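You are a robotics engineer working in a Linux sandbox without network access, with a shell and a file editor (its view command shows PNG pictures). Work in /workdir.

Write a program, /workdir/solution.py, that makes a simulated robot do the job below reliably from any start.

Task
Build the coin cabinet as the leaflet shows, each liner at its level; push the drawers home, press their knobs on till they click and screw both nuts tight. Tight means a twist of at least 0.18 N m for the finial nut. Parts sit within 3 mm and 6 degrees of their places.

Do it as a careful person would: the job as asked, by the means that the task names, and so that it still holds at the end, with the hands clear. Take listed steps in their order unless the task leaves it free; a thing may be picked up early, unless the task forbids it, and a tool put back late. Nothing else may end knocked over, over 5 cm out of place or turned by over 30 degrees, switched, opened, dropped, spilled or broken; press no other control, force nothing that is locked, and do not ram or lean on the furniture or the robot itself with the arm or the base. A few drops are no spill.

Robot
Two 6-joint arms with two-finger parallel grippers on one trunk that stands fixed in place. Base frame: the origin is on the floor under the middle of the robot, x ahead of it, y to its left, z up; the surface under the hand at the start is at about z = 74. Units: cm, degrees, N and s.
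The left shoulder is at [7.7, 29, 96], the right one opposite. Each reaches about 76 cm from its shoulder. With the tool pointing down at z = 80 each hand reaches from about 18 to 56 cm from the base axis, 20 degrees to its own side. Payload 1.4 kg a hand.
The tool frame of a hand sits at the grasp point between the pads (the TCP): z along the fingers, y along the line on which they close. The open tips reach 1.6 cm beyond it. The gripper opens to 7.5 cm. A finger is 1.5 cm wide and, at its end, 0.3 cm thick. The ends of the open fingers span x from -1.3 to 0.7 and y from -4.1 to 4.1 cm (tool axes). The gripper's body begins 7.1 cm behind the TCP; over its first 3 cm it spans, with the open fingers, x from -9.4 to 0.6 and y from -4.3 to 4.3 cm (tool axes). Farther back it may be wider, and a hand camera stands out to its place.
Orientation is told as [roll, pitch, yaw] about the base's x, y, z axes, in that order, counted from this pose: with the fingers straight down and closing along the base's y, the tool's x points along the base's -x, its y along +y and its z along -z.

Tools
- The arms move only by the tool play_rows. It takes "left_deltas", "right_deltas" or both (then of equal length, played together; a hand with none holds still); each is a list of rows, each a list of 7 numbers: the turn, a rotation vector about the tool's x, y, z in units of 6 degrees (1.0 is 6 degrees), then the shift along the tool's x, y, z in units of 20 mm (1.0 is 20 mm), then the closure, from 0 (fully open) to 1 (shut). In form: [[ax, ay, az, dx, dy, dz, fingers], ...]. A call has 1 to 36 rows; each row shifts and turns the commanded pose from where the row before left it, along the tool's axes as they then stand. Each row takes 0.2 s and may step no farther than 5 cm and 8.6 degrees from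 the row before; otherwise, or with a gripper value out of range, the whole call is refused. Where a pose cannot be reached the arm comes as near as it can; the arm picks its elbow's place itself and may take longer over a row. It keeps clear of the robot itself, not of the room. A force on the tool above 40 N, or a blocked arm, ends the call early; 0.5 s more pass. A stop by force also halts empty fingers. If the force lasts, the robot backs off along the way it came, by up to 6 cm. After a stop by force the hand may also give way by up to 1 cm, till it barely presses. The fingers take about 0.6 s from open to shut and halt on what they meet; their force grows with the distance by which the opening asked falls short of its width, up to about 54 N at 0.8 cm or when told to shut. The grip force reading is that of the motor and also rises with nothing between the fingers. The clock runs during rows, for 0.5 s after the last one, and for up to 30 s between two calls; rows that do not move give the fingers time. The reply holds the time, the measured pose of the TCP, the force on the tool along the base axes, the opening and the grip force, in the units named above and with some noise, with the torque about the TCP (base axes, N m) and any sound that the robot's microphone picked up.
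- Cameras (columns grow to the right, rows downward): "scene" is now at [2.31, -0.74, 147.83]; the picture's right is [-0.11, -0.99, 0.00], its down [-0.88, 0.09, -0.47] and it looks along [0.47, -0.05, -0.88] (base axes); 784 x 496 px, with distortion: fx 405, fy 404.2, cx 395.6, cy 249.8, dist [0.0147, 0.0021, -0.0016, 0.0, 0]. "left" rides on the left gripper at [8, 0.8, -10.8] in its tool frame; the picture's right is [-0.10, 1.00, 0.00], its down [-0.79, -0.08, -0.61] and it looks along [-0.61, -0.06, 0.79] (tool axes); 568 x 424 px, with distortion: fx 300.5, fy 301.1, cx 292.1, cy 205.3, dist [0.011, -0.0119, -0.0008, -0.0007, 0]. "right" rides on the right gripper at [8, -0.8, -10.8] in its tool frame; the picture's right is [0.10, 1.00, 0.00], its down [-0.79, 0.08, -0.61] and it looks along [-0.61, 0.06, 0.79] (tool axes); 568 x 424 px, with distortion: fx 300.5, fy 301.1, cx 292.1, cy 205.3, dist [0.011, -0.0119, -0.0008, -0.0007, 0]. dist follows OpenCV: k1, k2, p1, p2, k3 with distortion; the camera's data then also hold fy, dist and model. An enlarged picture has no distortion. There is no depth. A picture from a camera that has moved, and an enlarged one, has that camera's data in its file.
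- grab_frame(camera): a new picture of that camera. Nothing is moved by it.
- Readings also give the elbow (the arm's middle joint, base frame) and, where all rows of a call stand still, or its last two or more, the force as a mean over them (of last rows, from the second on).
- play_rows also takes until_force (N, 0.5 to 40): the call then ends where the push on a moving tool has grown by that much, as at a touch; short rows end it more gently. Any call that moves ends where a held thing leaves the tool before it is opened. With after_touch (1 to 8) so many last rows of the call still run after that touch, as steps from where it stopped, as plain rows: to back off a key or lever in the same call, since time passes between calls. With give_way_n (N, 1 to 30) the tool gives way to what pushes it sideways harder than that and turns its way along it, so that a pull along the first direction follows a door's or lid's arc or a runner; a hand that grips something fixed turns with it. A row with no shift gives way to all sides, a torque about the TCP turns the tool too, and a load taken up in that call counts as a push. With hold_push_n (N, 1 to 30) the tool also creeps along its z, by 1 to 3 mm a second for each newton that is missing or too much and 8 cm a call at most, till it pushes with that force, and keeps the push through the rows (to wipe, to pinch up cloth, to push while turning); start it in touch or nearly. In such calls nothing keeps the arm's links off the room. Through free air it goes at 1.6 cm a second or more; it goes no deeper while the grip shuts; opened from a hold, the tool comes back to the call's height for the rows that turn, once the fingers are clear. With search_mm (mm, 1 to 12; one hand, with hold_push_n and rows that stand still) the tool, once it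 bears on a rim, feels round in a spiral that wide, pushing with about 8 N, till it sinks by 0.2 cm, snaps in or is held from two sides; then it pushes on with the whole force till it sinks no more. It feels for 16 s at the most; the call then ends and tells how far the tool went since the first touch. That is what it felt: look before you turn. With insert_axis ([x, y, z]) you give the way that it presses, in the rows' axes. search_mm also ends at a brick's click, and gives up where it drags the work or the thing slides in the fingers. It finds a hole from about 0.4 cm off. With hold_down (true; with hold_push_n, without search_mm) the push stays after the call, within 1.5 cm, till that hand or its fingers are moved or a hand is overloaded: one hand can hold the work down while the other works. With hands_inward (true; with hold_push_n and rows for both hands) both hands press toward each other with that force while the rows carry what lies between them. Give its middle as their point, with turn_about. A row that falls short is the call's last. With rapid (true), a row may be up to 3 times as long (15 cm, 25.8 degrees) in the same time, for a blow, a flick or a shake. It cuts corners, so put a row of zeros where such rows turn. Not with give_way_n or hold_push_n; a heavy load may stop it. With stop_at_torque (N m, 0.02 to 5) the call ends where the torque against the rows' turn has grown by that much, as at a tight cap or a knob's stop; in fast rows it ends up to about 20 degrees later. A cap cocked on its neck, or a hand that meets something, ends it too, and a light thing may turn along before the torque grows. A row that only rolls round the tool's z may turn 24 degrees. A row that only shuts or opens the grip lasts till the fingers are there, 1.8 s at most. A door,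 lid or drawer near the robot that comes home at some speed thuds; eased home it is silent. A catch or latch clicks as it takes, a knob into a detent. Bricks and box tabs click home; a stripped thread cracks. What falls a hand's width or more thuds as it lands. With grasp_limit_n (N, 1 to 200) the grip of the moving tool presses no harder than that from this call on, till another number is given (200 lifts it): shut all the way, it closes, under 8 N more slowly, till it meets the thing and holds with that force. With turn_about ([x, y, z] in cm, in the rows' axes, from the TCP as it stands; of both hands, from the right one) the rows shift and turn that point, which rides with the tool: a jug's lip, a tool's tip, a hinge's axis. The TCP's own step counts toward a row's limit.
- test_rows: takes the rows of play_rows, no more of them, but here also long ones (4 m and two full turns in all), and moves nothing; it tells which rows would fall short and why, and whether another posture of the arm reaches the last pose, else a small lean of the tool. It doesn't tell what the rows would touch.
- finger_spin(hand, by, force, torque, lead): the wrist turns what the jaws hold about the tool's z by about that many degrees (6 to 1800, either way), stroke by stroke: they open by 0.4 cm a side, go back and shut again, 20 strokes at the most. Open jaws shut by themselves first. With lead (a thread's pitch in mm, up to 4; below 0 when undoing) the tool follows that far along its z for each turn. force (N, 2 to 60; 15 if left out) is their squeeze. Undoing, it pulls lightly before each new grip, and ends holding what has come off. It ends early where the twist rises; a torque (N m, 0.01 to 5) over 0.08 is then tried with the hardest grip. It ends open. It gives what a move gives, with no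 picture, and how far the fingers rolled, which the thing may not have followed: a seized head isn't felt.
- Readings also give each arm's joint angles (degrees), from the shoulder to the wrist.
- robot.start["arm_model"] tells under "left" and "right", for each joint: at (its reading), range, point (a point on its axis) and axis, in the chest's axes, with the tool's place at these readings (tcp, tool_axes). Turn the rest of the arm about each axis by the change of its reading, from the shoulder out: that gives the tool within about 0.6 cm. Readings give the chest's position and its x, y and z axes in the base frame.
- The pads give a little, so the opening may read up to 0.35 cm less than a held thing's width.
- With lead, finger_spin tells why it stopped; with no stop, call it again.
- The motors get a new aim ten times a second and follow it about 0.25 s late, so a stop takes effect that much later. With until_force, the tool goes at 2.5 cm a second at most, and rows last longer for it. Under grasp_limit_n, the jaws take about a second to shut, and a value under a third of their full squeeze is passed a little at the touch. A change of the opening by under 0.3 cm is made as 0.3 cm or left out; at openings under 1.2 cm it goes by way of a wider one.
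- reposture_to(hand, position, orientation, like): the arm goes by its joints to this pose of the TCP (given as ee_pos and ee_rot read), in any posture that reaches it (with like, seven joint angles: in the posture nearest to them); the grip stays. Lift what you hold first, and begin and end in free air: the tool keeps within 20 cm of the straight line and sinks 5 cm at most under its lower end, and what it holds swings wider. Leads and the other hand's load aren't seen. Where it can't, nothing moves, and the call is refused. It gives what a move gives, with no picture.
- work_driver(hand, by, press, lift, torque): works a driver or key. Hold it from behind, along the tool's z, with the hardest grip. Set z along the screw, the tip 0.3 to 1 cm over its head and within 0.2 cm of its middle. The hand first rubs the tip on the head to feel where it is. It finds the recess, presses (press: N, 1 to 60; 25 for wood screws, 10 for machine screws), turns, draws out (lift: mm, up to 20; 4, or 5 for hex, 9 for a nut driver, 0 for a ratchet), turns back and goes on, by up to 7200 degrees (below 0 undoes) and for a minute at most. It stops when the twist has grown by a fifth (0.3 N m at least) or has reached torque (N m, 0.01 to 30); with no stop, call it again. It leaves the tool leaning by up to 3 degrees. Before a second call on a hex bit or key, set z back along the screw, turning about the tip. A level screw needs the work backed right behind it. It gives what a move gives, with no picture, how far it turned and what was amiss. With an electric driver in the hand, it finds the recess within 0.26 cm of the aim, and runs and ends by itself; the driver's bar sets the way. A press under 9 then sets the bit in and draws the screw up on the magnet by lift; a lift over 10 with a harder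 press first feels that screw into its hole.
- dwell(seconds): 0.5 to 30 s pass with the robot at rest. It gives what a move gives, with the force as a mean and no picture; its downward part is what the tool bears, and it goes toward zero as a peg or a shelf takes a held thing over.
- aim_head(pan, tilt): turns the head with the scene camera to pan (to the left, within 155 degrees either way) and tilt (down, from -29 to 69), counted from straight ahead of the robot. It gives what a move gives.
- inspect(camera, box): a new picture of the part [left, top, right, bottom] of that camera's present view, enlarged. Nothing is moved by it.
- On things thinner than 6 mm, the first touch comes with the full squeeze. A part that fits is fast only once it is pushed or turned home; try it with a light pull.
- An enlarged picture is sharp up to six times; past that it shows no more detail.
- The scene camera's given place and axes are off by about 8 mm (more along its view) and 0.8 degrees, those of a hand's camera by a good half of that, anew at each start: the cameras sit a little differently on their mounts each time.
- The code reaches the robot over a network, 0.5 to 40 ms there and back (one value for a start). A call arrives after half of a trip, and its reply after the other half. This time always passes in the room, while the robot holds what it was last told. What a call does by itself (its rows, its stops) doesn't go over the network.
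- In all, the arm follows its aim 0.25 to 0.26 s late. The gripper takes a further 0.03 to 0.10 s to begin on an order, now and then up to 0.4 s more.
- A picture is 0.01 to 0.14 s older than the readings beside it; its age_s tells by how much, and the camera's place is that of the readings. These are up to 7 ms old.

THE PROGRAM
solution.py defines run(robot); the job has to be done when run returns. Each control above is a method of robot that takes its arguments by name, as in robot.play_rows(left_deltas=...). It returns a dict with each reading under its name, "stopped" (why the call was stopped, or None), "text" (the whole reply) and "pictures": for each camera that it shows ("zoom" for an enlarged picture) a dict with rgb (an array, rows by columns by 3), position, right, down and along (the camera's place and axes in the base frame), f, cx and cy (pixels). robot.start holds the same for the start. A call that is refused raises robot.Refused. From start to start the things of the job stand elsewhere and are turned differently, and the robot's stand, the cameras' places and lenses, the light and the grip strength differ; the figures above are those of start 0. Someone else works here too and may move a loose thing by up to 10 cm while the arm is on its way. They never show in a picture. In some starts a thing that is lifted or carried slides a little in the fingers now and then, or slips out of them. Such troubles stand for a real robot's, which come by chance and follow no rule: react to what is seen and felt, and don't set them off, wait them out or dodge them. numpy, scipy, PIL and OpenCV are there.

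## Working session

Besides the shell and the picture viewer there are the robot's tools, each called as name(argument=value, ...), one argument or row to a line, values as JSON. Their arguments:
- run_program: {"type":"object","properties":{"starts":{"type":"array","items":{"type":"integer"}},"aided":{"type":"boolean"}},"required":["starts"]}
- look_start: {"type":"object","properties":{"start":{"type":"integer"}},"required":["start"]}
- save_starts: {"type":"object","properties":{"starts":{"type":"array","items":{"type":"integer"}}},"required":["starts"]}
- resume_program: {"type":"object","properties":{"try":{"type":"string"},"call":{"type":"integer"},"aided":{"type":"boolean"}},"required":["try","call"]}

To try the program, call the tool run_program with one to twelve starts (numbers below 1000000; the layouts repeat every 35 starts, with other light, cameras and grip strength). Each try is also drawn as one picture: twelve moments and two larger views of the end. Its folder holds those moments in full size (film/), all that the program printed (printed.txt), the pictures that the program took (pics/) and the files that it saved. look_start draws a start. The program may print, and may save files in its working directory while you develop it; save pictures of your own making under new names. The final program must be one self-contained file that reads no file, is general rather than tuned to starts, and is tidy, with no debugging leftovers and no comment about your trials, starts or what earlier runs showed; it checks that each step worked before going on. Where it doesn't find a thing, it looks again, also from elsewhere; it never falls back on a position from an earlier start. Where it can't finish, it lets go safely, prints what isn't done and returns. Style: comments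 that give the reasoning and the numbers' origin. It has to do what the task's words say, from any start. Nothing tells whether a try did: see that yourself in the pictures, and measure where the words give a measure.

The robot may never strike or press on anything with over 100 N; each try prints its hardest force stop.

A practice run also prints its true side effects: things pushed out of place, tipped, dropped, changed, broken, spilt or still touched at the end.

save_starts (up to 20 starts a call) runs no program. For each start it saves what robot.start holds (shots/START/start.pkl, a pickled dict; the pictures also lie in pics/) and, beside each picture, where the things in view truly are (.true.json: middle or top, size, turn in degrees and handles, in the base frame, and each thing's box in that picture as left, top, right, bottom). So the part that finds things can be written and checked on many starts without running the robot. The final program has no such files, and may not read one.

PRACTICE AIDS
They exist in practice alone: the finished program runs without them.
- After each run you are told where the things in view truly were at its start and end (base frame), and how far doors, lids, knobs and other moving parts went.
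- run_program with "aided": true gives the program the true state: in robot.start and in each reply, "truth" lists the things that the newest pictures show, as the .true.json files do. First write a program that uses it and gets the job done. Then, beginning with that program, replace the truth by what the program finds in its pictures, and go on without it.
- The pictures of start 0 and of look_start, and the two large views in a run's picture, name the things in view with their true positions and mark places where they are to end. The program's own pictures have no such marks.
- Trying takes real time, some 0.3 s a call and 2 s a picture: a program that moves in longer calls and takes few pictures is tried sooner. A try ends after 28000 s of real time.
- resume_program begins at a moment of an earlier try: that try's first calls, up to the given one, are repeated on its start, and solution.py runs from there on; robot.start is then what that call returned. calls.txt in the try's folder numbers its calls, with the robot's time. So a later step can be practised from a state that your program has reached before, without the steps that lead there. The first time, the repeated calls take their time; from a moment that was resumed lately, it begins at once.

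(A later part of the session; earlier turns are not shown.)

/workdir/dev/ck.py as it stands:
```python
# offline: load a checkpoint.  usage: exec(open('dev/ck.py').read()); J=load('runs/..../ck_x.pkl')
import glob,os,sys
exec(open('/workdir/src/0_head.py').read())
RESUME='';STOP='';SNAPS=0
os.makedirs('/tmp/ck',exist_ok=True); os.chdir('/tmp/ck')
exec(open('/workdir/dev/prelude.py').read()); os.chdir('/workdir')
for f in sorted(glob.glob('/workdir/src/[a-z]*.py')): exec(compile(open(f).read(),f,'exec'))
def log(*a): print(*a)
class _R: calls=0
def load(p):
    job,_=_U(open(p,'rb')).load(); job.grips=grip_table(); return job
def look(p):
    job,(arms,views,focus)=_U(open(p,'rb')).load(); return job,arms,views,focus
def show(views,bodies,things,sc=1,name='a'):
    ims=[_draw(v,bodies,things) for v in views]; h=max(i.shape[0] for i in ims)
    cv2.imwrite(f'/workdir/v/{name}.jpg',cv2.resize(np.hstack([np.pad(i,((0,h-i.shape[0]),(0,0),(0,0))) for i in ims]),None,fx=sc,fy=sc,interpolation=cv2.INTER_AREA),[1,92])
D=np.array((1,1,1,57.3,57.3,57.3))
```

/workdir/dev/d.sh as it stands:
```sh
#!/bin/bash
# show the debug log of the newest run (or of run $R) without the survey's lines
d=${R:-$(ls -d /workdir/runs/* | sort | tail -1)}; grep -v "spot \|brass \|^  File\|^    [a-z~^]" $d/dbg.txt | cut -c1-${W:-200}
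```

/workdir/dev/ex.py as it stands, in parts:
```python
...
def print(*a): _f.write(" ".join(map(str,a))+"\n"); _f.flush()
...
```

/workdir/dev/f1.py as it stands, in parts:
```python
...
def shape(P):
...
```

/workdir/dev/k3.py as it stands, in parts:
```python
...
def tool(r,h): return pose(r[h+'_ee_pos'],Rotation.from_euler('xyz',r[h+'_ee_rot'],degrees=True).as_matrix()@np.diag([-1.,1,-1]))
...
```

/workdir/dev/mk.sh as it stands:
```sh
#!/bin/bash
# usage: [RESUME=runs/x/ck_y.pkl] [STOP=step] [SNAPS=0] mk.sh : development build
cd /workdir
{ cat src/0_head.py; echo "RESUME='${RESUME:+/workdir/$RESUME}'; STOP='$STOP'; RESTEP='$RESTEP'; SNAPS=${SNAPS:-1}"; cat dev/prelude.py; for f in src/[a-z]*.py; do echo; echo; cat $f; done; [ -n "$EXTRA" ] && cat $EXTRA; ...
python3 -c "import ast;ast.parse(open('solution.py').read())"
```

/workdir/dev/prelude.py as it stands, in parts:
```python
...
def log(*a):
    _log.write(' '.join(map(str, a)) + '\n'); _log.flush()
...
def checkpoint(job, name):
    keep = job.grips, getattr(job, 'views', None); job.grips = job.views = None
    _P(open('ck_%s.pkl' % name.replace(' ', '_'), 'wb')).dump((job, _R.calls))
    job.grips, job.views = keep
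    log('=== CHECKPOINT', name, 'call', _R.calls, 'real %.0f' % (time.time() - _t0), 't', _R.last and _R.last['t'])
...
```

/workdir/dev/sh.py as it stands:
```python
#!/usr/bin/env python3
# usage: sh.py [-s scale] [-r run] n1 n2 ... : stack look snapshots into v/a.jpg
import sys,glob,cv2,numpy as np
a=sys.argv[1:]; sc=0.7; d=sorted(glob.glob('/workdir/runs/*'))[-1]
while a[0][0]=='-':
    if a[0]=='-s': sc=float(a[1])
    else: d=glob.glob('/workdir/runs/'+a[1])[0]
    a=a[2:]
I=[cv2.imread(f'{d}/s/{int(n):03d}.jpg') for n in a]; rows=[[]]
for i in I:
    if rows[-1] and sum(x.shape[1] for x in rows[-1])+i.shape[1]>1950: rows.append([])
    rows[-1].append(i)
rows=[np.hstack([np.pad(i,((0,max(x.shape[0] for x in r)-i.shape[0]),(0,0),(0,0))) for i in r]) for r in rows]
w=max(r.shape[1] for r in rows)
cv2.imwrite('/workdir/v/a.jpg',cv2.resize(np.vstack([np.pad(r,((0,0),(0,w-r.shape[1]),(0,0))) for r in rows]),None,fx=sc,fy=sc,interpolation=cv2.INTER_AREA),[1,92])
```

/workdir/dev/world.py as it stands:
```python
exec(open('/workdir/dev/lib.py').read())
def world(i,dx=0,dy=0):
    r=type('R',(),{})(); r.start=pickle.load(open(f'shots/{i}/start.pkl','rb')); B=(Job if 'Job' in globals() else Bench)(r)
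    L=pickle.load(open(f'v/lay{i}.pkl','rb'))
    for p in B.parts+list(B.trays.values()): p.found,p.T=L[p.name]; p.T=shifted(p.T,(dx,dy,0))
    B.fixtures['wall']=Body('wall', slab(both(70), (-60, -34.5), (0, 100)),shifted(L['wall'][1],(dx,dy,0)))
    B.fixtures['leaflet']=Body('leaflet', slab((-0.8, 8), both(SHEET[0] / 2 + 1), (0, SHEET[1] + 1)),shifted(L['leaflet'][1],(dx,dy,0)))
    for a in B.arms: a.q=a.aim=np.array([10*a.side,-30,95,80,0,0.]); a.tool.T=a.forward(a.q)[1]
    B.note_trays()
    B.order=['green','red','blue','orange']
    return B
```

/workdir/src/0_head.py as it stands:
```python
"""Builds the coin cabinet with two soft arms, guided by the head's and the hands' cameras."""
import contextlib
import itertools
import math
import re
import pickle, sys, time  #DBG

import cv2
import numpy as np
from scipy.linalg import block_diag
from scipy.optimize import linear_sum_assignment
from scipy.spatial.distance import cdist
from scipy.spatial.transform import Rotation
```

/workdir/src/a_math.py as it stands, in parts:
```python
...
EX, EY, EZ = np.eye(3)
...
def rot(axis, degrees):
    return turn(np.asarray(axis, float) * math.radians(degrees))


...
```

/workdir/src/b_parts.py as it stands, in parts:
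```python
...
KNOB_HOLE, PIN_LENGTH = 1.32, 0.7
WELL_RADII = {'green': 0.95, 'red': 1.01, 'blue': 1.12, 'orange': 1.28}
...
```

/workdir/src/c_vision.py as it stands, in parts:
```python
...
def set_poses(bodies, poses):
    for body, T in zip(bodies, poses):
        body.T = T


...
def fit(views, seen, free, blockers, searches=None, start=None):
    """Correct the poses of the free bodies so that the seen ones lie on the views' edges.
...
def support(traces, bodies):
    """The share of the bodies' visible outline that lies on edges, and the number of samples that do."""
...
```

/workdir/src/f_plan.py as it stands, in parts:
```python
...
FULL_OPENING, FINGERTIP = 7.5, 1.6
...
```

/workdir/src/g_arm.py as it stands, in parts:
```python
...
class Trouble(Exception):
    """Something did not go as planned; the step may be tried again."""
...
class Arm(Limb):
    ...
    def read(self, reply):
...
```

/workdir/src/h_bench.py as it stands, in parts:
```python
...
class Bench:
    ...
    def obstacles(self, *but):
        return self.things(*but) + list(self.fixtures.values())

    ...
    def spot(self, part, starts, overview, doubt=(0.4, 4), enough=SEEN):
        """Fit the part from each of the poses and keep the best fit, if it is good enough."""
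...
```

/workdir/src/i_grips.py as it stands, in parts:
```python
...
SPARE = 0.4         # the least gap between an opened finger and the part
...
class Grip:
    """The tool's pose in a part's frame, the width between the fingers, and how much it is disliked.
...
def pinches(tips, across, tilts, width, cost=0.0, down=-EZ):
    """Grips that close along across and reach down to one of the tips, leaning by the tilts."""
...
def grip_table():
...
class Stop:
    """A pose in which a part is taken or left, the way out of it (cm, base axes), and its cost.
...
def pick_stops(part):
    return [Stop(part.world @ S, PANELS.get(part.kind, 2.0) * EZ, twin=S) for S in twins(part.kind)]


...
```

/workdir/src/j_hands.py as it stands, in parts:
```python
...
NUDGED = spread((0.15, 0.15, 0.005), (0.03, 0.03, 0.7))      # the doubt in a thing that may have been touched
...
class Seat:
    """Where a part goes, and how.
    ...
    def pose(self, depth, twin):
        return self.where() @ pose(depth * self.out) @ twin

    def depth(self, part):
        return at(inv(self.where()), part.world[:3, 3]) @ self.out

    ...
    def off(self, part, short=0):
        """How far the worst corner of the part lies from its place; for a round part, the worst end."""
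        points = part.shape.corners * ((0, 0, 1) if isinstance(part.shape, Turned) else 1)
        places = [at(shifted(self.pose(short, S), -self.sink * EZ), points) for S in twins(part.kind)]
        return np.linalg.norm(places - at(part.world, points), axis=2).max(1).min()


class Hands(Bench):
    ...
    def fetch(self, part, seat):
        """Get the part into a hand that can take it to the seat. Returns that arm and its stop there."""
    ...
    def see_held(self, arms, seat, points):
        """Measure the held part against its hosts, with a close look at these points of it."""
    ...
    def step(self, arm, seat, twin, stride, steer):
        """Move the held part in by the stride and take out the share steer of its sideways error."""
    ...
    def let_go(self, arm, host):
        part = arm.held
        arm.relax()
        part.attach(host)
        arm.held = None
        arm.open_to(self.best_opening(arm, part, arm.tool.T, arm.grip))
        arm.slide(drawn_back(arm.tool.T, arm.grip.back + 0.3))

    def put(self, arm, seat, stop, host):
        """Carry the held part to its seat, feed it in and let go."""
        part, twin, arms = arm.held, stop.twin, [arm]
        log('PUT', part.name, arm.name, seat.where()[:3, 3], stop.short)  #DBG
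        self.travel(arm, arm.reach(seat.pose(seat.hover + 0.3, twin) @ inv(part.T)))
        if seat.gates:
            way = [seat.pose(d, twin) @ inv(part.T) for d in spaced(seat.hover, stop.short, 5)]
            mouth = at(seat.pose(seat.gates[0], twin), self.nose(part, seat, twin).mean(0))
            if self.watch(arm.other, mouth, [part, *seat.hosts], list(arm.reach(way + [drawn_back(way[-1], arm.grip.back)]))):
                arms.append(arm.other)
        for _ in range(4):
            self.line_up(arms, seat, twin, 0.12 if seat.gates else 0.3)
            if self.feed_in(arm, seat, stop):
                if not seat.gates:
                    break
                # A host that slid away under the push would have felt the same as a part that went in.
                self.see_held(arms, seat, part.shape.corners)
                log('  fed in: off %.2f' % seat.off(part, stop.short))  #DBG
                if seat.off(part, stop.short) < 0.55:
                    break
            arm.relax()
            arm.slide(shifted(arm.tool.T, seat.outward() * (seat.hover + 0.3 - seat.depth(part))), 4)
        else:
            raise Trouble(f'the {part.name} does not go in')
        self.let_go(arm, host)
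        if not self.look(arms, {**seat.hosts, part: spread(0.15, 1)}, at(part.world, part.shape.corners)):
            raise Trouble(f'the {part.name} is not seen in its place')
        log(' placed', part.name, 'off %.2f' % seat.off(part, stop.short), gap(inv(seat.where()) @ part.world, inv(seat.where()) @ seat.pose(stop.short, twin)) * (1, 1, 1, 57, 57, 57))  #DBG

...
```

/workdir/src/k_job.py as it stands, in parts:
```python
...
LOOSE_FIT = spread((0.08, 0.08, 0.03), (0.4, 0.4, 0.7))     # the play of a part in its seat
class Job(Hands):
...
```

View /workdir/v/a.jpg

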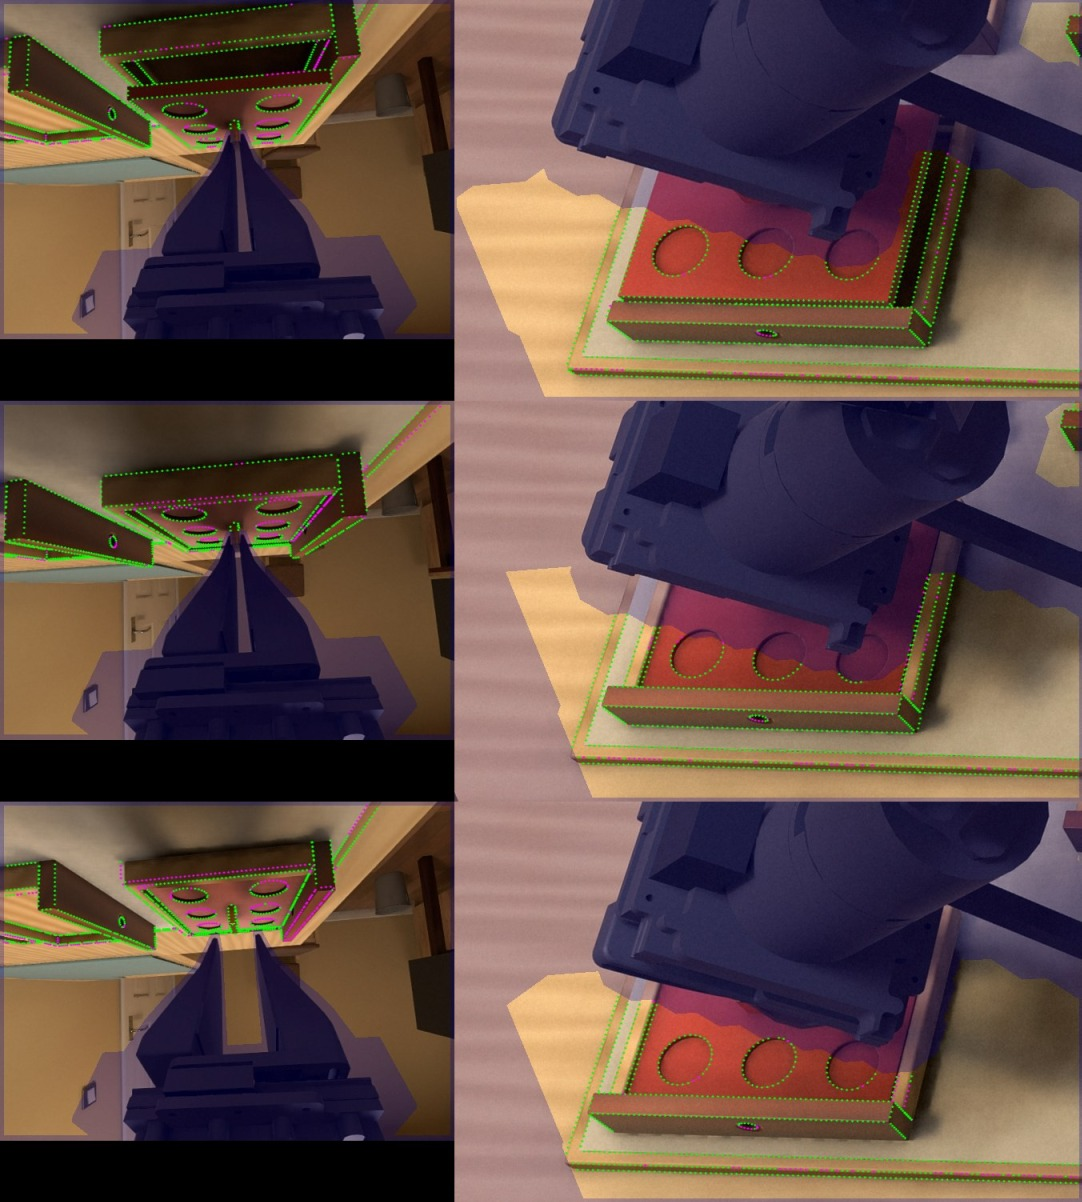

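```bash
cd /workdir; dev/pa <<'E'
@@ h_
<<<<
            traces = fit(views, seen, free, things, [], start)
====
>>>>
<<<<
            tries.append((np.array([support(traces, group) for group in groups]), traces, [b.T for b in free]))
…        good = bool(np.all(shares > (enough, 11)))
====
            tries.append((np.array([support(traces, group)[0] for group in groups]), [b.T for b in free]))
            if tries[-1][0].min() > 0.87:
                break
        set_poses(free, max(tries, key=lambda entry: np.log(entry[0] + 0.05).sum())[1])
        traces = fit(self.views, seen, free, things, [], start)
        good = all(share > enough and count >= 12 for share, count in (support(traces, group) for group in groups))
>>>>
<<<<
e[0][:, 0].mean()
====
e[0].mean()
>>>>
@@ i_
<<<<
def ease(arm, stops, grips, bodies=None, most=300):
====
def ease(arm, stops, grips, bodies=None, most=300, wary=False):
>>>>
<<<<
    for room: on the way in with the part, and on the way out with opened fingers.
====
    for room: on the way in with the part, and on the way out with opened fingers. The other arm
    is taken to make way, unless wary.
>>>>
<<<<
width + 2 * SPARE, wary=False).reshape
====
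width + 2 * SPARE, wary=wary).reshape
>>>>
<<<<
def best_grip(arms, stops, grips, bodies):
====
def best_grip(arms, stops, grips, bodies, wary=False):
>>>>
<<<<
ease(arm, stops, grips, bodies, 600).sum(0)
====
ease(arm, stops, grips, bodies, 600, wary).sum(0)
>>>>
@@ j_
<<<<
    def put(self, arm, seat, stop, host):
        """Carry the held part to its seat, feed it in and let go."""
====
    def put(self, arm, seat, stop, host, fasten=None):
        """Carry the held part to its seat, feed it in, fasten it if need be, and let go."""
>>>>
<<<<
        self.let_go(arm, host)
        if not
====
        if fasten:
            fasten(arm, seat, stop)
        self.let_go(arm, host)
        if not
>>>>
@@ k_
<<<<
    def fit_part(self, part, seat, host):
        arm, stop = self.fetch(part, seat)
        self.put(arm, seat, stop, host)
====
    def fit_part(self, part, seat, host, fasten=None):
        arm, stop = self.fetch(part, seat)
        self.put(arm, seat, stop, host, fasten)
>>>>
<<<<
    @contextlib.contextmanager
====
    def fit_knob(self, knob, drawer):
        seat = Seat(lambda: drawer.world @ pose((0, 0, KNOB_HOLE), rot(EY, -90)),
                    {self.plinth: NUDGED, drawer: LOOSE_FIT}, (PIN_LENGTH,), shorts=(0.3,), air=0.6)
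        self.fit_part(knob, seat, drawer, self.press_on)

    def press_on(self, arm, seat, stop):
        pass

    @contextlib.contextmanager
>>>>
<<<<
        return steps
====
        steps += [(f'knob {i + 1}', lambda k=knob, d=drawer: self.fit_knob(k, d))
                  for i, (knob, drawer) in enumerate(zip(self.knobs, self.drawers))]
        return steps
>>>>
@@ dev/b1.py
<<<<
    def go(p,seat,host):
====
    def go(p,seat,host,*a):
>>>>
<<<<
        for k,d in zip(B.knobs,B.drawers): go(k,Seat(lambda:d.world@pose((0,0,KNOB_HOLE),rot(EY,-90)),{},(.7,)),d)
====
>>>>
@@ dev/world.py
<<<<
(-60, -34.5)
====
(-60, -32)
>>>>
E
cat > dev/t1.py <<'E'
exec(open('/workdir/dev/world.py').read())
G=grip_table()
print([(round(math.degrees(math.acos(-g.T[2,2]))),int(np.sign(g.T[:3,0]@np.cross(EY,g.T[:3,2]))),g.back) for g in G['knob']])
for i in range(12):
    B=world(i); B.grips=G; out=[]
    for p in B.parts:
        if p.kind in WELL_RADII: p.found=False
    for k in B.knobs:
        if not k.found: out.append('--'); continue
        s=''
        for a in B.arms:
            e=ease(a,pick_stops(k),G['knob'],B.obstacles(k)).max(0)
            if np.isfinite(e).any(): s+=a.name[0]+''.join('.' if not np.isfinite(v) else str(min(9,int(-v))) for v in np.r_[e[::2],e[1::2]])
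        out.append('%s %s %4d %s'%(k.T[:2,3].round(),'S' if k.T[2,2]>.9 else 'L',math.degrees(math.atan2(-k.T[1,2],-k.T[0,2])),s))
    print(i,' | '.join(out))
E
python3 dev/t1.py
```

```text
[(35, 1, np.float64(2.8)), (35, -1, np.float64(2.8)), (40, 1, np.float64(2.8)), (40, -1, np.float64(2.8)), (45, 1, np.float64(2.8)), (45, -1, np.float64(2.8)), (50, 1, np.float64(2.8)), (50, -1, np.float64(2.8)), (55, 1, np.float64(2.8)), (55, -1, np.float64(2.8)), (65, 1, np.float64(2.8)), (65, -1, np.float64(2.8)), (75, 1, np.float64(2.8)), (75, -1, np.float64(2.8)), (90, 1, np.float64(2.8)), (90, -1, np.float64(2.8)), (105, 1, np.float64(2.8)), (105, -1, np.float64(2.8))]
0 [ 30. -46.] L -137  | [ 56. -50.] L -147  | [ 35. -43.] S -171 r00.......00000.... | [ 36. -24.] L   62 r.00000101....112..
1 [ 53. -48.] L  -41 r..10000........... | [ 41. -43.] S -134 r00.......00000.... | [ 35. -43.] S -141 r001......00000.... | [ 52. -43.] L  -42 r....1.............
2 [ 36. -34.] L  -48 r..0000001......... | [ 35. -26.] L  -62 l.0001.............r.0000111.....1..12 | [ 31. -27.] S -117 l.........0000.....r00.......00001.... | [ 21. -27.] S -125 l..........000.....r001...............
3 [ 24. -41.] L   64  | [ 38. -45.] L   55  | [ 34. -41.] L  168 r.................1 | [ 28. -43.] S -139 r001......00000....
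4 [ 45. -27.] S  -19 l............1.....r00.......00000.... | [ 39. -27.] S  -14 l...........00.....r00.......00001.... | [ 34. -27.] S  -20 l.........10001....r00.......00001.... | [ 29. -27.] S  -89 l.........00000....r00.......00001....
5 [ 48. -51.] L   95 r................11 | [ 48. -48.] L   -1 r.1000000.......... | [ 50. -45.] L  -67 r.0000010.......... | [ 54. -44.] L  137 r.................0
6 [ 53. -39.] L  -24 r..000001.......... | [ 42. -36.] L  -32 r..0000001......... | [ 33. -31.] L   73  | [ 35. -31.] S -159 r01.......0001.....
7 [ 48. -46.] L  169 r................00 | [ 31. -44.] L    6 r..0000001......... | [ 35. -38.] L  146  | [ 28. -38.] S -164 r00.......00001....
8 [ 50. -49.] L  -14 r.0000000.......... | [ 32. -36.] L -116 r.............1.... | [ 45. -37.] S   41 r00.......00000.... | [ 29. -37.] S  153 l.............2....r00.......00000....
9 [ 61. -39.] L  -74 r...002............ | [ 51. -38.] L   32 r.000001........... | [ 35. -37.] L  -41 r.10000111......... | [ 25. -38.] S -157 r00.......0000.....
10 [ 45. -32.] L    0 r...00011.......... | [ 37. -29.] L  136  | [ 30. -32.] S -161 l...........000....r00.......00001.... | [ 30. -12.] L  131 l.................1r....2111.....11.11
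11 [ 29. -36.] L -159 r.............01110 | [ 52. -28.] L  -81  | [ 46. -33.] L  -21 r.0000000.......... | [ 25. -33.] L  126 
```

```bash
cd /workdir; dev/pa <<'E'
@@ i_
<<<<
        'knob': pinches([(-0.62, 0, 1.2)], EY, (-55, -50, -45, -40, -35, -25, -15, 0, 15), 1.8, down=-EX),
====
        # One that lies in a tight place may be taken barely below its middle, or by its two ends.
        'knob': pinches([(-0.62, 0, 1.2)], EY, (-55, -50, -45, -40, -35, -25, -15, 0, 15), 1.8, down=-EX)
        + pinches([(-0.15, 0, 1.0)], EY, (-30, -15, 0, 15, 30), 1.8, 1.5, -EX)
        + pinches([(x, 0, 0.55) for x in (-0.62, -0.15)], EZ, (0,), 2.5, 2, -EX),
>>>>
E
cat > dev/t1.py <<'E'
exec(open('/workdir/dev/world.py').read())
G=grip_table()
for i in range(12):
    B=world(i); B.grips=G; out=[]
    for p in B.parts:
        if p.kind in WELL_RADII: p.found=False
    for k in B.knobs:
        if not k.found: out.append('--'); continue
        if k.T[2,2]>.9: continue
        s=''
        for a in B.arms:
            e=ease(a,pick_stops(k),G['knob'],B.obstacles(k)).max(0)
            if np.isfinite(e).any(): s+=a.name[0]+''.join('.' if not np.isfinite(v) else str(min(9,int(-v))) for v in np.r_[e[:18:2],-np.inf,e[1:18:2],-np.inf,e[18:]])
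        if not s:
            for o in B.obstacles(k):
                if np.isfinite(ease(B.right,pick_stops(k),G['knob'],B.obstacles(k,o)if o not in B.fixtures.values() else [b for b in B.obstacles(k) if b is not o])).any(): s+=' '+o.name
        out.append('%s %4d %s'%(k.T[:2,3].round(),math.degrees(math.atan2(-k.T[1,2],-k.T[0,2])),s))
    print(i,' | '.join(out))
E
python3 dev/t1.py
```

```text
0 [ 30. -46.] -137 r....................2.111110.0..0. | [ 56. -50.] -147 r.........................2.0.01.0. | [ 36. -24.]   62 l.............................1...0r.00000101.....112...0001020.0..0.0
1 [ 53. -48.]  -41 r..10000.............0.0.1.....0000 | [ 52. -43.]  -42 r....1...............0.0.2.........
2 [ 36. -34.]  -48 r..0000001...........0.0.0.0...0.0. | [ 35. -26.]  -62 l.0001.............................r.0000111......1..12.0000000002....
3 [ 24. -41.]   64 r........................1.1.1..... | [ 38. -45.]   55 r....................0.00000000.... | [ 34. -41.]  168 r..................1..1.1.0.0.01100
4 
5 [ 48. -51.]   95 r.................11.....3020.0.... | [ 48. -48.]   -1 r.1000000............0.0.0.......11 | [ 50. -45.]  -67 r.0000010............0.0.0.1...0.0. | [ 54. -44.]  137 r..................0......1.0.01100
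6 [ 53. -39.]  -24 r..000001............0.0.1......1.0 | [ 42. -36.]  -32 r..0000001...........0.0.0.0...1100 | [ 33. -31.]   73 r...............................0.0
7 [ 48. -46.]  169 r.................00......0.0.00100 | [ 31. -44.]    6 r..0000001...........0.0.0.0.0..010 | [ 35. -38.]  146 r.....................1.0.1.0.0..2.
8 [ 50. -49.]  -14 r.0000000............0.0.0......1.0 | [ 32. -36.] -116 r..............1......01010.0.00.0.
9 [ 61. -39.]  -74 r...002..............0.0.02....1.0. | [ 51. -38.]   32 r.000001.............0.0.0......1.0 | [ 35. -37.]  -41 r.10000111...........0.0.0.0.0.....
10 [ 45. -32.]    0 r...00011............0.0.0.0....... | [ 37. -29.]  136 r.......................1.0.0.0.1.0 | [ 30. -12.]  131 l..................1........0.01100r....2111......11.11.0000000000.1.0
11 [ 29. -36.] -159 l................................3.r..............01110..0.0.0.0..0.01 | [ 52. -28.]  -81 r....................0.1.11.1.1.... | [ 46. -33.]  -21 r.0000000............0.0.0.0...0000 | [ 25. -33.]  126 r.....................1.0.1.1.....1
```

```bash
cd /workdir; tail -2 runs/026_start0/calls.txt | cut -c1-150; wc -l runs/026_start0/calls.txt; dev/pa <<'E'
@@ i_
<<<<
    back is how far the hand draws back along its fingers to be well clear of the part.
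====
    back is how far the hand draws back along its fingers to be well clear of the part. A grip that is
    not firm will do to move a part, but not to fit it.
>>>>
<<<<
    def __init__(self, T, width, cost, back=2.8):
        self.T, self.width, self.cost, self.back = T, width, cost, back
====
    def __init__(self, T, width, cost, back=2.8, firm=True):
        self.T, self.width, self.cost, self.back, self.firm = T, width, cost, back, firm
>>>>
<<<<
def pinches(tips, across, tilts, width, cost=0.0, down=-EZ):
====
def pinches(tips, across, tilts, width, cost=0.0, down=-EZ, firm=True):
>>>>
<<<<
        grips.append(Grip(pose(end - FINGERTIP * z, np.c_[np.cross(y, z), y, z]), width, cost + 0.3 * (tilt / 60) ** 2))
====
        T = pose(end - FINGERTIP * z, np.c_[np.cross(y, z), y, z])
        grips.append(Grip(T, width, cost + 0.3 * (tilt / 60) ** 2, firm=firm))
>>>>
<<<<
1.8, 1.5, -EX)
====
1.8, 1.5, -EX, False)
>>>>
<<<<
2.5, 2, -EX),
====
2.5, 2, -EX, False),
>>>>
<<<<
    twin is the turn of the part that it stands for, short how far from home the part is left.
====
    twin is the turn of the part that it stands for; short, at a seat, is how far from home the part is left.
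>>>>
<<<<
twin=None, short=0):
====
twin=None, short=None):
>>>>
<<<<
    if bodies is None:
        return score
====
    score[np.outer([s.short is not None for s in stops], [not g.firm for g in grips])] = -np.inf
    if bodies is None:
        return score
>>>>
@@ j_
<<<<
        self.put(arm, Seat(lambda: spot.T), spot, None)
====
        self.put(arm, Seat(lambda: spot.T), Stop(spot.T, spot.out, twin=spot.twin, short=0), None)
>>>>
E
cat > dev/x1.py <<'E'


def press_on(self, arm, seat, stop):
    part = arm.held
    log('EXPERIMENT depth', seat.depth(part))
    for _ in range(8):
        self.step(arm, seat, stop.twin, 0.2, 0.0)
    self.see_held([arm, arm.other], seat, part.shape.corners)
    log('depth', seat.depth(part), 'off', seat.off(part))
    checkpoint(self, 'exp')
    raise Trouble('stop')
Job.press_on = press_on
E
RESUME=runs/026_start0/ck_end.pkl RESTEP='knob 1' EXTRA=dev/x1.py dev/mk.sh
```

```text
965 1069.5 s grab_frame
966 1069.5 s inspect
966 runs/026_start0/calls.txt
```

resume_program(
  try="runs/026_start0",
  call=966,
)

```text
start 0: the program ran to its end; ended at 1151 s after 79 calls; force stops 0; side effects: cc knob0 is still touched; picture: runs/027_start0/film.png
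truly, at the start (base frame, cm): cabinet plinth middle [51.1, -2.7, 82.0], turned -92.0 degrees; cabinet side middle [52.9, 35.8, 80.8], turned 179.0 degrees; cabinet side middle [52.6, 17.8, 80.8], turned 179.0 degrees; cabinet back middle [58.2, 26.8, 80.5], turned -91.0 degrees; coin drawer middle [31.9, 34.6, 75.9], turned -91.0 degrees; dime liner middle [42.1, -19.7, 75.7], turned -90.0 degrees; coin drawer middle [31.7, 19.6, 75.9], turned -91.0 degrees; cent liner middle [28.6, -13.6, 75.7], turned -116.0 degrees; coin drawer middle [44.3, 34.5, 75.9], turned -91.0 degrees; nickel liner middle [42.1, -32.7, 75.7], turned -90.0 degrees; coin drawer middle [44.1, 19.5, 75.9], turned -91.0 degrees; quarter liner middle [31.3, -32.7, 75.7], turned -90.0 degrees; cabinet top middle [54.3, -22.3, 76.8], turned -90.0 degrees; name board middle [58.7, -39.0, 76.8], turned -90.0 degrees; drawer knob middle [30.6, -45.1, 75.7], turned -134.0 degrees; drawer knob middle [34.7, -42.7, 76.1], turned -90.0 degrees
truly, at the end (base frame, cm): cabinet plinth middle [40.5, -1.3, 82.0], turned -112.0 degrees; cabinet side middle [42.9, 4.5, 81.4], turned -112.0 degrees; cabinet side middle [38.2, -7.2, 81.4], turned 68.0 degrees; cabinet back middle [44.9, -3.1, 81.5], turned -112.0 degrees; coin drawer middle [39.9, -1.0, 79.9], turned -112.0 degrees; coin drawer middle [39.9, -1.1, 76.9], turned -112.0 degrees; coin drawer middle [39.9, -1.0, 85.5], turned -112.0 degrees; coin drawer middle [39.9, -1.1, 82.7], turned -112.0 degrees; quarter liner middle [40.0, -1.1, 85.7], turned -112.0 degrees; cabinet top middle [54.3, -22.3, 76.8], turned -90.0 degrees; name board middle [58.7, -39.0, 76.8], turned -90.0 degrees; drawer knob middle [35.0, 0.9, 77.0], turned 67.0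 degrees; drawer knob middle [34.7, -42.7, 76.1], turned -90.0 degrees; drawer knob middle [56.8, -49.9, 74.9], turned 120.0 degrees; finial nut middle [49.3, -34.1, 75.9], turned -54.0 degrees; finial nut middle [71.3, -39.9, 75.1], turned -157.0 degrees
failed at knob 1 ^^^^^^^^^^^^^^^^^^^^^^^^^^^^^^^^^^^
  File "solution.py", line 2157, in see_held
    raise Trouble(f'the {part.name} or its place is not seen')
<run_path>.Trouble: the knob 1 or its place is not seen
```

```bash
cd /workdir; W=185 dev/d.sh | grep -v "^travel"; ls runs/027_start0/s | head -30 | tr '\n' ' '
```

```text
=== CHECKPOINT knob 1 call 966 real 320 t None
TAKE knob 1 right score -6.4 tcp [1.6  0.   0.82] z [-0.87  0.    0.5 ] x [-0.5   0.   -0.87] to [ 30.9 -16.9  75.7] 120
 look #1 c971 True [0.9] right [ 0.04 -0.25 -0.05 -0.81  0.04  0.19] 
      knob 1 [ 0.1  -0.19  0.01 -0.01  0.01  1.45] 0.94/49 0.99/151 0.91/63 | 87 91 78 91 100 0 0
 at grip, miss [ 0.03  0.05 -0.03  0.02 -0.28 -0.17] opening 3.60
 closed 1.65 [ 0.11 -0.04  0.02  0.02 -0.28 -0.17]
PUT knob 1 right [ 30.9 -16.9  75.7] 0
 look #2 c983 True [0.89] right [ 0.04  0.19 -0.03  0.57 -0.08 -0.08] 
      knob 1 [ 0.02  0.01 -0.18  0.1  -0.27  0.17] 0.84/38 0.82/82 0.00/0 | 88 95 93 87
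  line up: miss 0.41 [-0.4   0.04 -0.01  0.58  0.81 -0.06]
   step 0.33 -> 0.96 astray 0.14 [ 0.09 -0.1  -0.    0.13 -0.21  0.14] lag [ 0.1  0.3 -0.3  0.2 -0.5  0.5] F [ 0.4 -1.  -1.1]
   step 0.33 -> 0.68 astray 0.09 [-0.01 -0.08  0.   -0.15 -0.07 -0.03] lag [ 0.2  0.1 -0.1  0.1 -0.5  0.4] F [ 0.6 -0.8  1.9]
   step 0.33 -> 0.22 astray 0.02 [ 0.01 -0.02 -0.   -0.04 -0.05 -0.02] lag [-0.   0.1 -0.  -0.1 -0.5  0.1] F [-1.6 -2.1  0.6]
   step 0.23 -> -0.00 astray 0.10 [ 0.08  0.06  0.    0.06 -0.02 -0.2 ] lag [-0.   0.2 -0.  -0.3 -0.5  0.3] F [-1.9 -1.9  0.4]
   step 0.23 -> -0.17 astray 0.06 [ 0.06 -0.02  0.    0.02 -0.02 -0.11] lag [ 0.1  0.1  0.1 -0.2 -0.5  0.3] F [-1.1 -2.3  0.4]
   step 0.23 -> -0.34 astray 0.10 [ 0.09  0.03  0.    0.07  0.1  -0.19] lag [ 0.1  0.2 -0.  -0.2 -0.4  0.5] F [ 0.4 -0.9 -0.7]
   step 0.23 -> -0.64 astray 0.06 [-0.01 -0.05  0.    0.13  0.11 -0.1 ] lag [-0.  -0.   0.1 -0.1 -0.4  0.3] F [-2.2 -2.9  0.8]
 look #3 c996 True [0.84, 0.57, 0.84] right [ 0.15  0.21  0.07  0.61 -0.4  -0.37] 
      knob 1 [-0.27 -0.28 -0.06  0.26  0.15 -0.44] 0.83/43 0.00/0 | 88 85 70 100 55 100 0
 placed knob 1 off 0.69 [-0.03  0.25 -0.64 -0.26 -0.19 -0.01]
TAKE knob 1 right score -1.2 tcp [1.02 0.   1.27] z [-0.97  0.   -0.26] x [ 0.26  0.   -0.97] to [35.24  1.03 77.03] -26
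 look #4 c1001 True [0.9, 0.64, 0.91] right [ 0.08  0.05  0.03  0.04 -0.12 -0.06] 
      knob 1 [-0.12 -0.07 -0.06  0.19  0.11  0.39] 0.74/37 0.97/139 0.94/80 | 99 98 77 78 84 86
 at grip, miss [ 0.06  0.01  0.04 -0.06  0.01  0.14] opening 3.60
 closed 1.65 [-0.   -0.01  0.03  0.16  0.04  0.02]
PUT knob 1 right [35.47  0.73 77.03] 0.3
 watch left from [ 5.7  23.16  4.55] sine 1.00 [np.float64(0.14), np.float64(0.72), np.float64(0.32)]
 look #5 c1016 True [0.9, 0.79, 0.85] right [-0.01 -0.02  0.01 -0.02  0.01 -0.05] left [ 0.1   0.1  -0.25  0.35 -0.45 -0.19] 
      plinth [-0.08  0.02  0.    0.    0.   -0.07] 0.00/0 0.00/0 0.95/253 0.98/196 0.00/0 
      drawer 1 [-0.06 -0.07  0.02  0.57 -0.27 -0.57] 0.00/0 0.00/0 0.95/37 0.79/61 0.00/0 
      knob 1 [-0.01  0.01 -0.1  -0.04 -0.51  0.16] 0.00/0 0.00/0 0.92/12 1.00/55 0.00/0 | 0 90 79 91 0 70 0
  line up: miss 0.28 [-0.23  0.07  0.12 -0.13  1.25  0.28]
   step 0.33 -> 1.10 astray 0.11 [-0.07 -0.07 -0.    0.09  0.21  0.56] lag [-0.  -0.3  0.7 -1.  -0.5 -0.1] F [-0.1  0.4  1.4]
   step 0.18 -> 1.00 astray 0.21 [-0.2  -0.07 -0.   -0.09  0.13  0.07] lag [-0.1 -0.4  0.5 -0.6 -0.5 -0.3] F [ 0.9  2.9 -0.3]
   step 0.02 -> 0.91 astray 0.13 [-0.12 -0.03 -0.   -0.06  0.03 -0.03] lag [-0.  -0.5  0.4 -0.4 -0.5 -0.2] F [ 0.2  0.8 -1.6]
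   step 0.02 -> 0.89 astray 0.09 [-0.04  0.07 -0.    0.17 -0.16 -0.12] lag [-0.1 -0.5  0.3 -0.1 -0.4 -0.1] F [ 0.3 -0.6 -1. ]
   step 0.02 -> 0.89 astray 0.09 [-0.03  0.08 -0.    0.17 -0.16 -0.12] lag [-0.2 -0.6  0.3  0.  -0.3 -0.1] F [ 0.2  0.2 -2.2]
   step 0.02 -> 0.87 astray 0.03 [-0.   -0.03 -0.    0.14 -0.06 -0.02] lag [-0.2 -0.4  0.1  0.1 -0.3  0. ] F [ 1.8  3.1 -1.3]
   step 0.23 -> 0.58 astray 0.16 [ 0.05 -0.15 -0.   -0.08  0.04  0.08] lag [-0.  -0.3 -0.  -0.  -0.3 -0. ] F [-1.9 -1.9 -1.7]
   step 0.23 -> 0.50 astray 0.07 [ 0.07 -0.   -0.   -0.16  0.24 -0.01] lag [-0.2 -0.3  0.3 -0.3 -0.6 -0.3] F [-2.3 -3.8  0.8]
   step 0.23 -> 0.44 astray 0.05 [ 0.05 -0.02 -0.   -0.14  0.35 -0.1 ] lag [-0.3 -0.2  0.2 -0.3 -0.7 -0.5] F [-2.4 -0.4  0.1]
   step 0.23 -> 0.14 astray 0.06 [ 0.   -0.06 -0.   -0.24  0.36 -0.1 ] lag [-0.2 -0.2  0.1 -0.2 -0.9 -0.5] F [-0.8 -1.1  0.3]
 look #6 c1032 True [0.94] right [ 0.02  0.04  0.01  0.08 -0.05  0.05] left [ 0.05 -0.02 -0.02 -0.07 -0.25 -0.1 ] 
      plinth [ 0.04  0.06  0.    0.    0.01 -0.19] 0.00/0 0.00/0 0.95/254 0.93/192 0.00/0 
      drawer 1 [ 0.14  0.    0.03 -0.41  0.17  0.78] 0.00/0 0.00/0 0.88/15 0.98/43 0.00/0 
      knob 1 [ 0.03 -0.01  0.03  0.03  0.05 -0.12] 0.00/0 0.00/0 1.00/4 0.90/19 0.00/0 | 0 86 74 0 93 55 0
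  fed in: off 0.12
EXPERIMENT depth 0.2610161562066651
   step 0.20 -> 0.06 astray 0.15 [-0.05 -0.12  0.   -0.57  0.32 -0.59] lag [-0.1 -0.1  0.  -0.2 -1.1 -0.3] F [-3.1 -1.3  0.1]
   step 0.20 -> 0.03 astray 0.17 [-0.08 -0.12  0.   -0.6   0.62 -0.48] lag [-0.2 -0.2  0.2 -0.5 -1.4 -0.4] F [-3.4 -1.1  0.4]
   step 0.20 -> 0.00 astray 0.23 [-0.16 -0.14  0.   -0.51  1.13 -0.45] lag [-0.2 -0.1  0.1 -0.6 -1.9 -0.4] F [-4.5 -1.5  1. ]
   step 0.20 -> -0.03 astray 0.25 [-0.17 -0.15  0.   -0.45  1.73 -0.33] lag [-0.2 -0.1  0.3 -1.  -2.4 -0.4] F [-5.4 -1.6  0.7]
   step 0.20 -> -0.08 astray 0.31 [-0.23 -0.16  0.   -0.39  2.23 -0.2 ] lag [-0.2 -0.1  0.5 -1.3 -2.9 -0.3] F [-6.5 -0.6  2.5]
      REPLY play_rows None {'heard': 'snap'}
   step 0.20 -> -0.17 astray 0.34 [-0.25 -0.18  0.   -0.29  2.23 -0.19] lag [-0.4 -0.1  0.3 -1.2 -2.9 -0.4] F [-7.1  2.4  3.3]
   step 0.20 -> -0.20 astray 0.33 [-0.24 -0.18  0.   -0.29  2.34 -0.19] lag [-0.6  0.   0.3 -1.4 -3.  -0.6] F [-6.6  4.1  2.1]
   step 0.20 -> -0.22 astray 0.35 [-0.26 -0.18  0.   -0.3   2.74 -0.17] lag [-0.7  0.   0.3 -1.6 -3.4 -0.7] F [-7.4  4.2  4.5]
 look #7 c1045 False [0.77, 0.79, 0.72] right [0. 0. 0. 0. 0. 0.] left [ 0.01  0.    0.    0.02 -0.03  0.01] 
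      plinth [ 0.    0.02 -0.   -0.    0.   -0.47] 0.00/0 0.00/0 0.91/240 0.73/152 0.00/0 
      drawer 1 [ 0.   -0.   -0.02 -0.33 -0.35  0.2 ] 0.00/0 0.00/0 0.71/10 0.95/41 0.00/0 
      knob 1 [ 0.  0.  0.  0.  0. -0.] 0.00/0 0.00/0 0.00/0 0.00/0 0.00/0 | 0 96 33 0 91 100 0
 look #8 c1045 False [0.69, 0.58, 0.72] right [ 0.    0.01  0.    0.01 -0.01  0.02] left [ 0.   -0.06  0.05 -0.28  0.03  0.09] 
      plinth [ 0.08 -0.24 -0.    0.08 -0.02  0.44] 0.00/0 0.00/0 0.88/225 0.90/173 0.00/0 
      drawer 1 [-0.07 -0.05 -0.01 -0.04 -0.25 -0.23] 0.00/0 0.00/0 0.85/17 0.95/40 0.00/0 
      knob 1 [-0.37 -0.   -0.07 -0.01 19.99 -0.09] 0.00/0 0.00/0 0.22/2 0.33/9 0.00/0 | 0 69 47 0 94 100 0
Traceback (most recent call last):
<run_path>.Trouble: the knob 1 or its place is not seen

001.jpg 001.pkl 002.jpg 002.pkl 003.jpg 003.pkl 004.jpg 004.pkl 005.jpg 005.pkl 006.jpg 006.pkl 007.jpg 007.pkl 008.jpg 008.pkl 
```

```bash
cd /workdir; dev/sh.py -s 0.62 2 3 4 5 6 7
```

```text
(no output)
```

View /workdir/v/a.jpg

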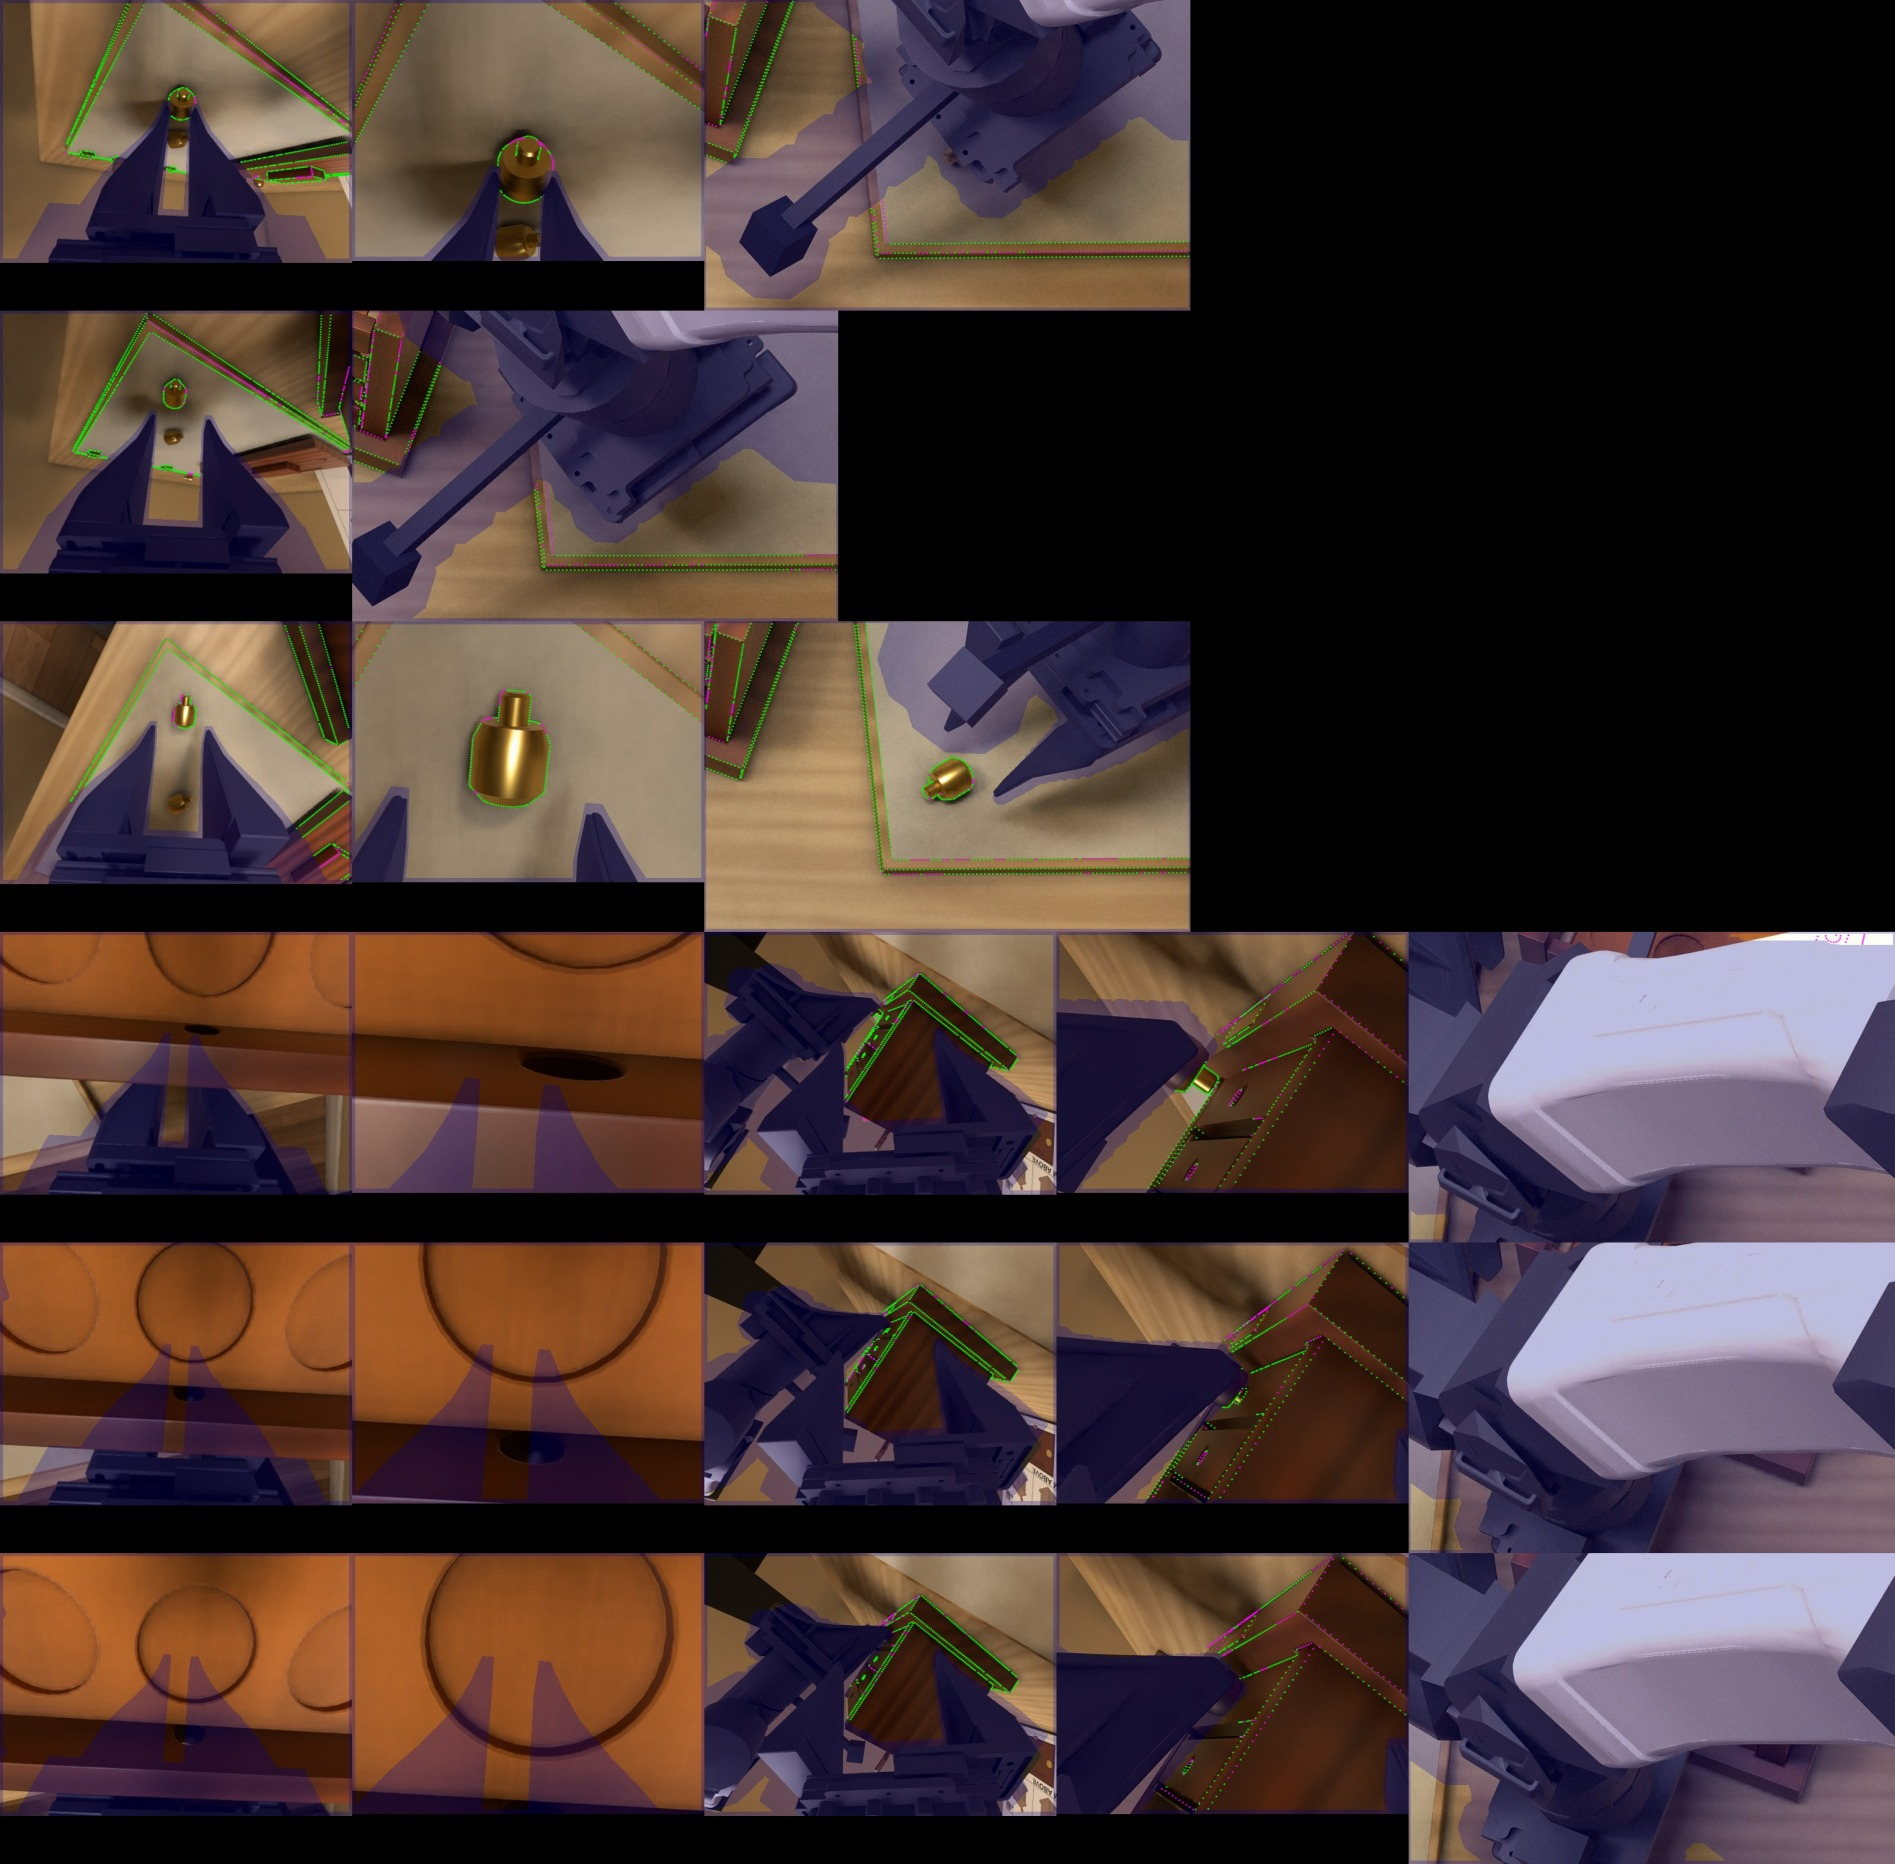

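```bash
cd /workdir; cat > dev/t1.py <<'E'
exec(open('/workdir/dev/ck.py').read())
for n in (1,2,3,4,5):
    job,arms,views,focus=look(f'runs/027_start0/s/{n:03d}.pkl')
    print(n,job.knobs[0].world[:3,3],job.knobs[0].world[:3,2],job.right.tool.T[:3,3],job.right.tool.T[:3,2],job.trays['right tray'].T[:3,3])
print([k.T[:3,3] for k in job.knobs],[k.T[:3,3] for k in job.nuts])
E
python3 dev/t1.py
```

```text
1 [ 30.33 -45.62  75.64] [ 0.69  0.72 -0.01] [ 30.4  -46.43  79.72] [ 0.17  0.52 -0.84] [ 43.6  -29.51  73.95]
2 [ 31.14 -18.3   75.56] [ 0.5  -0.86 -0.01] [ 31.61 -19.06  77.19] [ 0.24 -0.43 -0.87] [ 43.51 -29.57  73.94]
3 [ 30.63 -16.2   75.73] [ 0.5  -0.86  0.  ] [ 30.36 -15.93  79.77] [ 0.25 -0.44 -0.86] [ 43.55 -29.51  73.94]
4 [ 30.36 -16.48  75.67] [ 0.5  -0.87 -0.  ] [ 30.97 -18.53  79.39] [-0.14  0.21 -0.97] [ 43.61 -29.51  73.95]
5 [33.92  1.28 77.07] [-0.93  0.38  0.01] [32.75  1.76 78.13] [ 0.23 -0.09 -0.97] [ 43.57 -29.46  73.95]
[array([0.95, 0.  , 1.35]), array([ 56.43, -50.08,  74.91]), array([ 35.66, -24.31,  75.69]), array([ 34.84, -42.78,  75.45])] [array([ 71.36, -39.74,  74.  ]), array([ 49.3 , -34.01,  74.81])]
```

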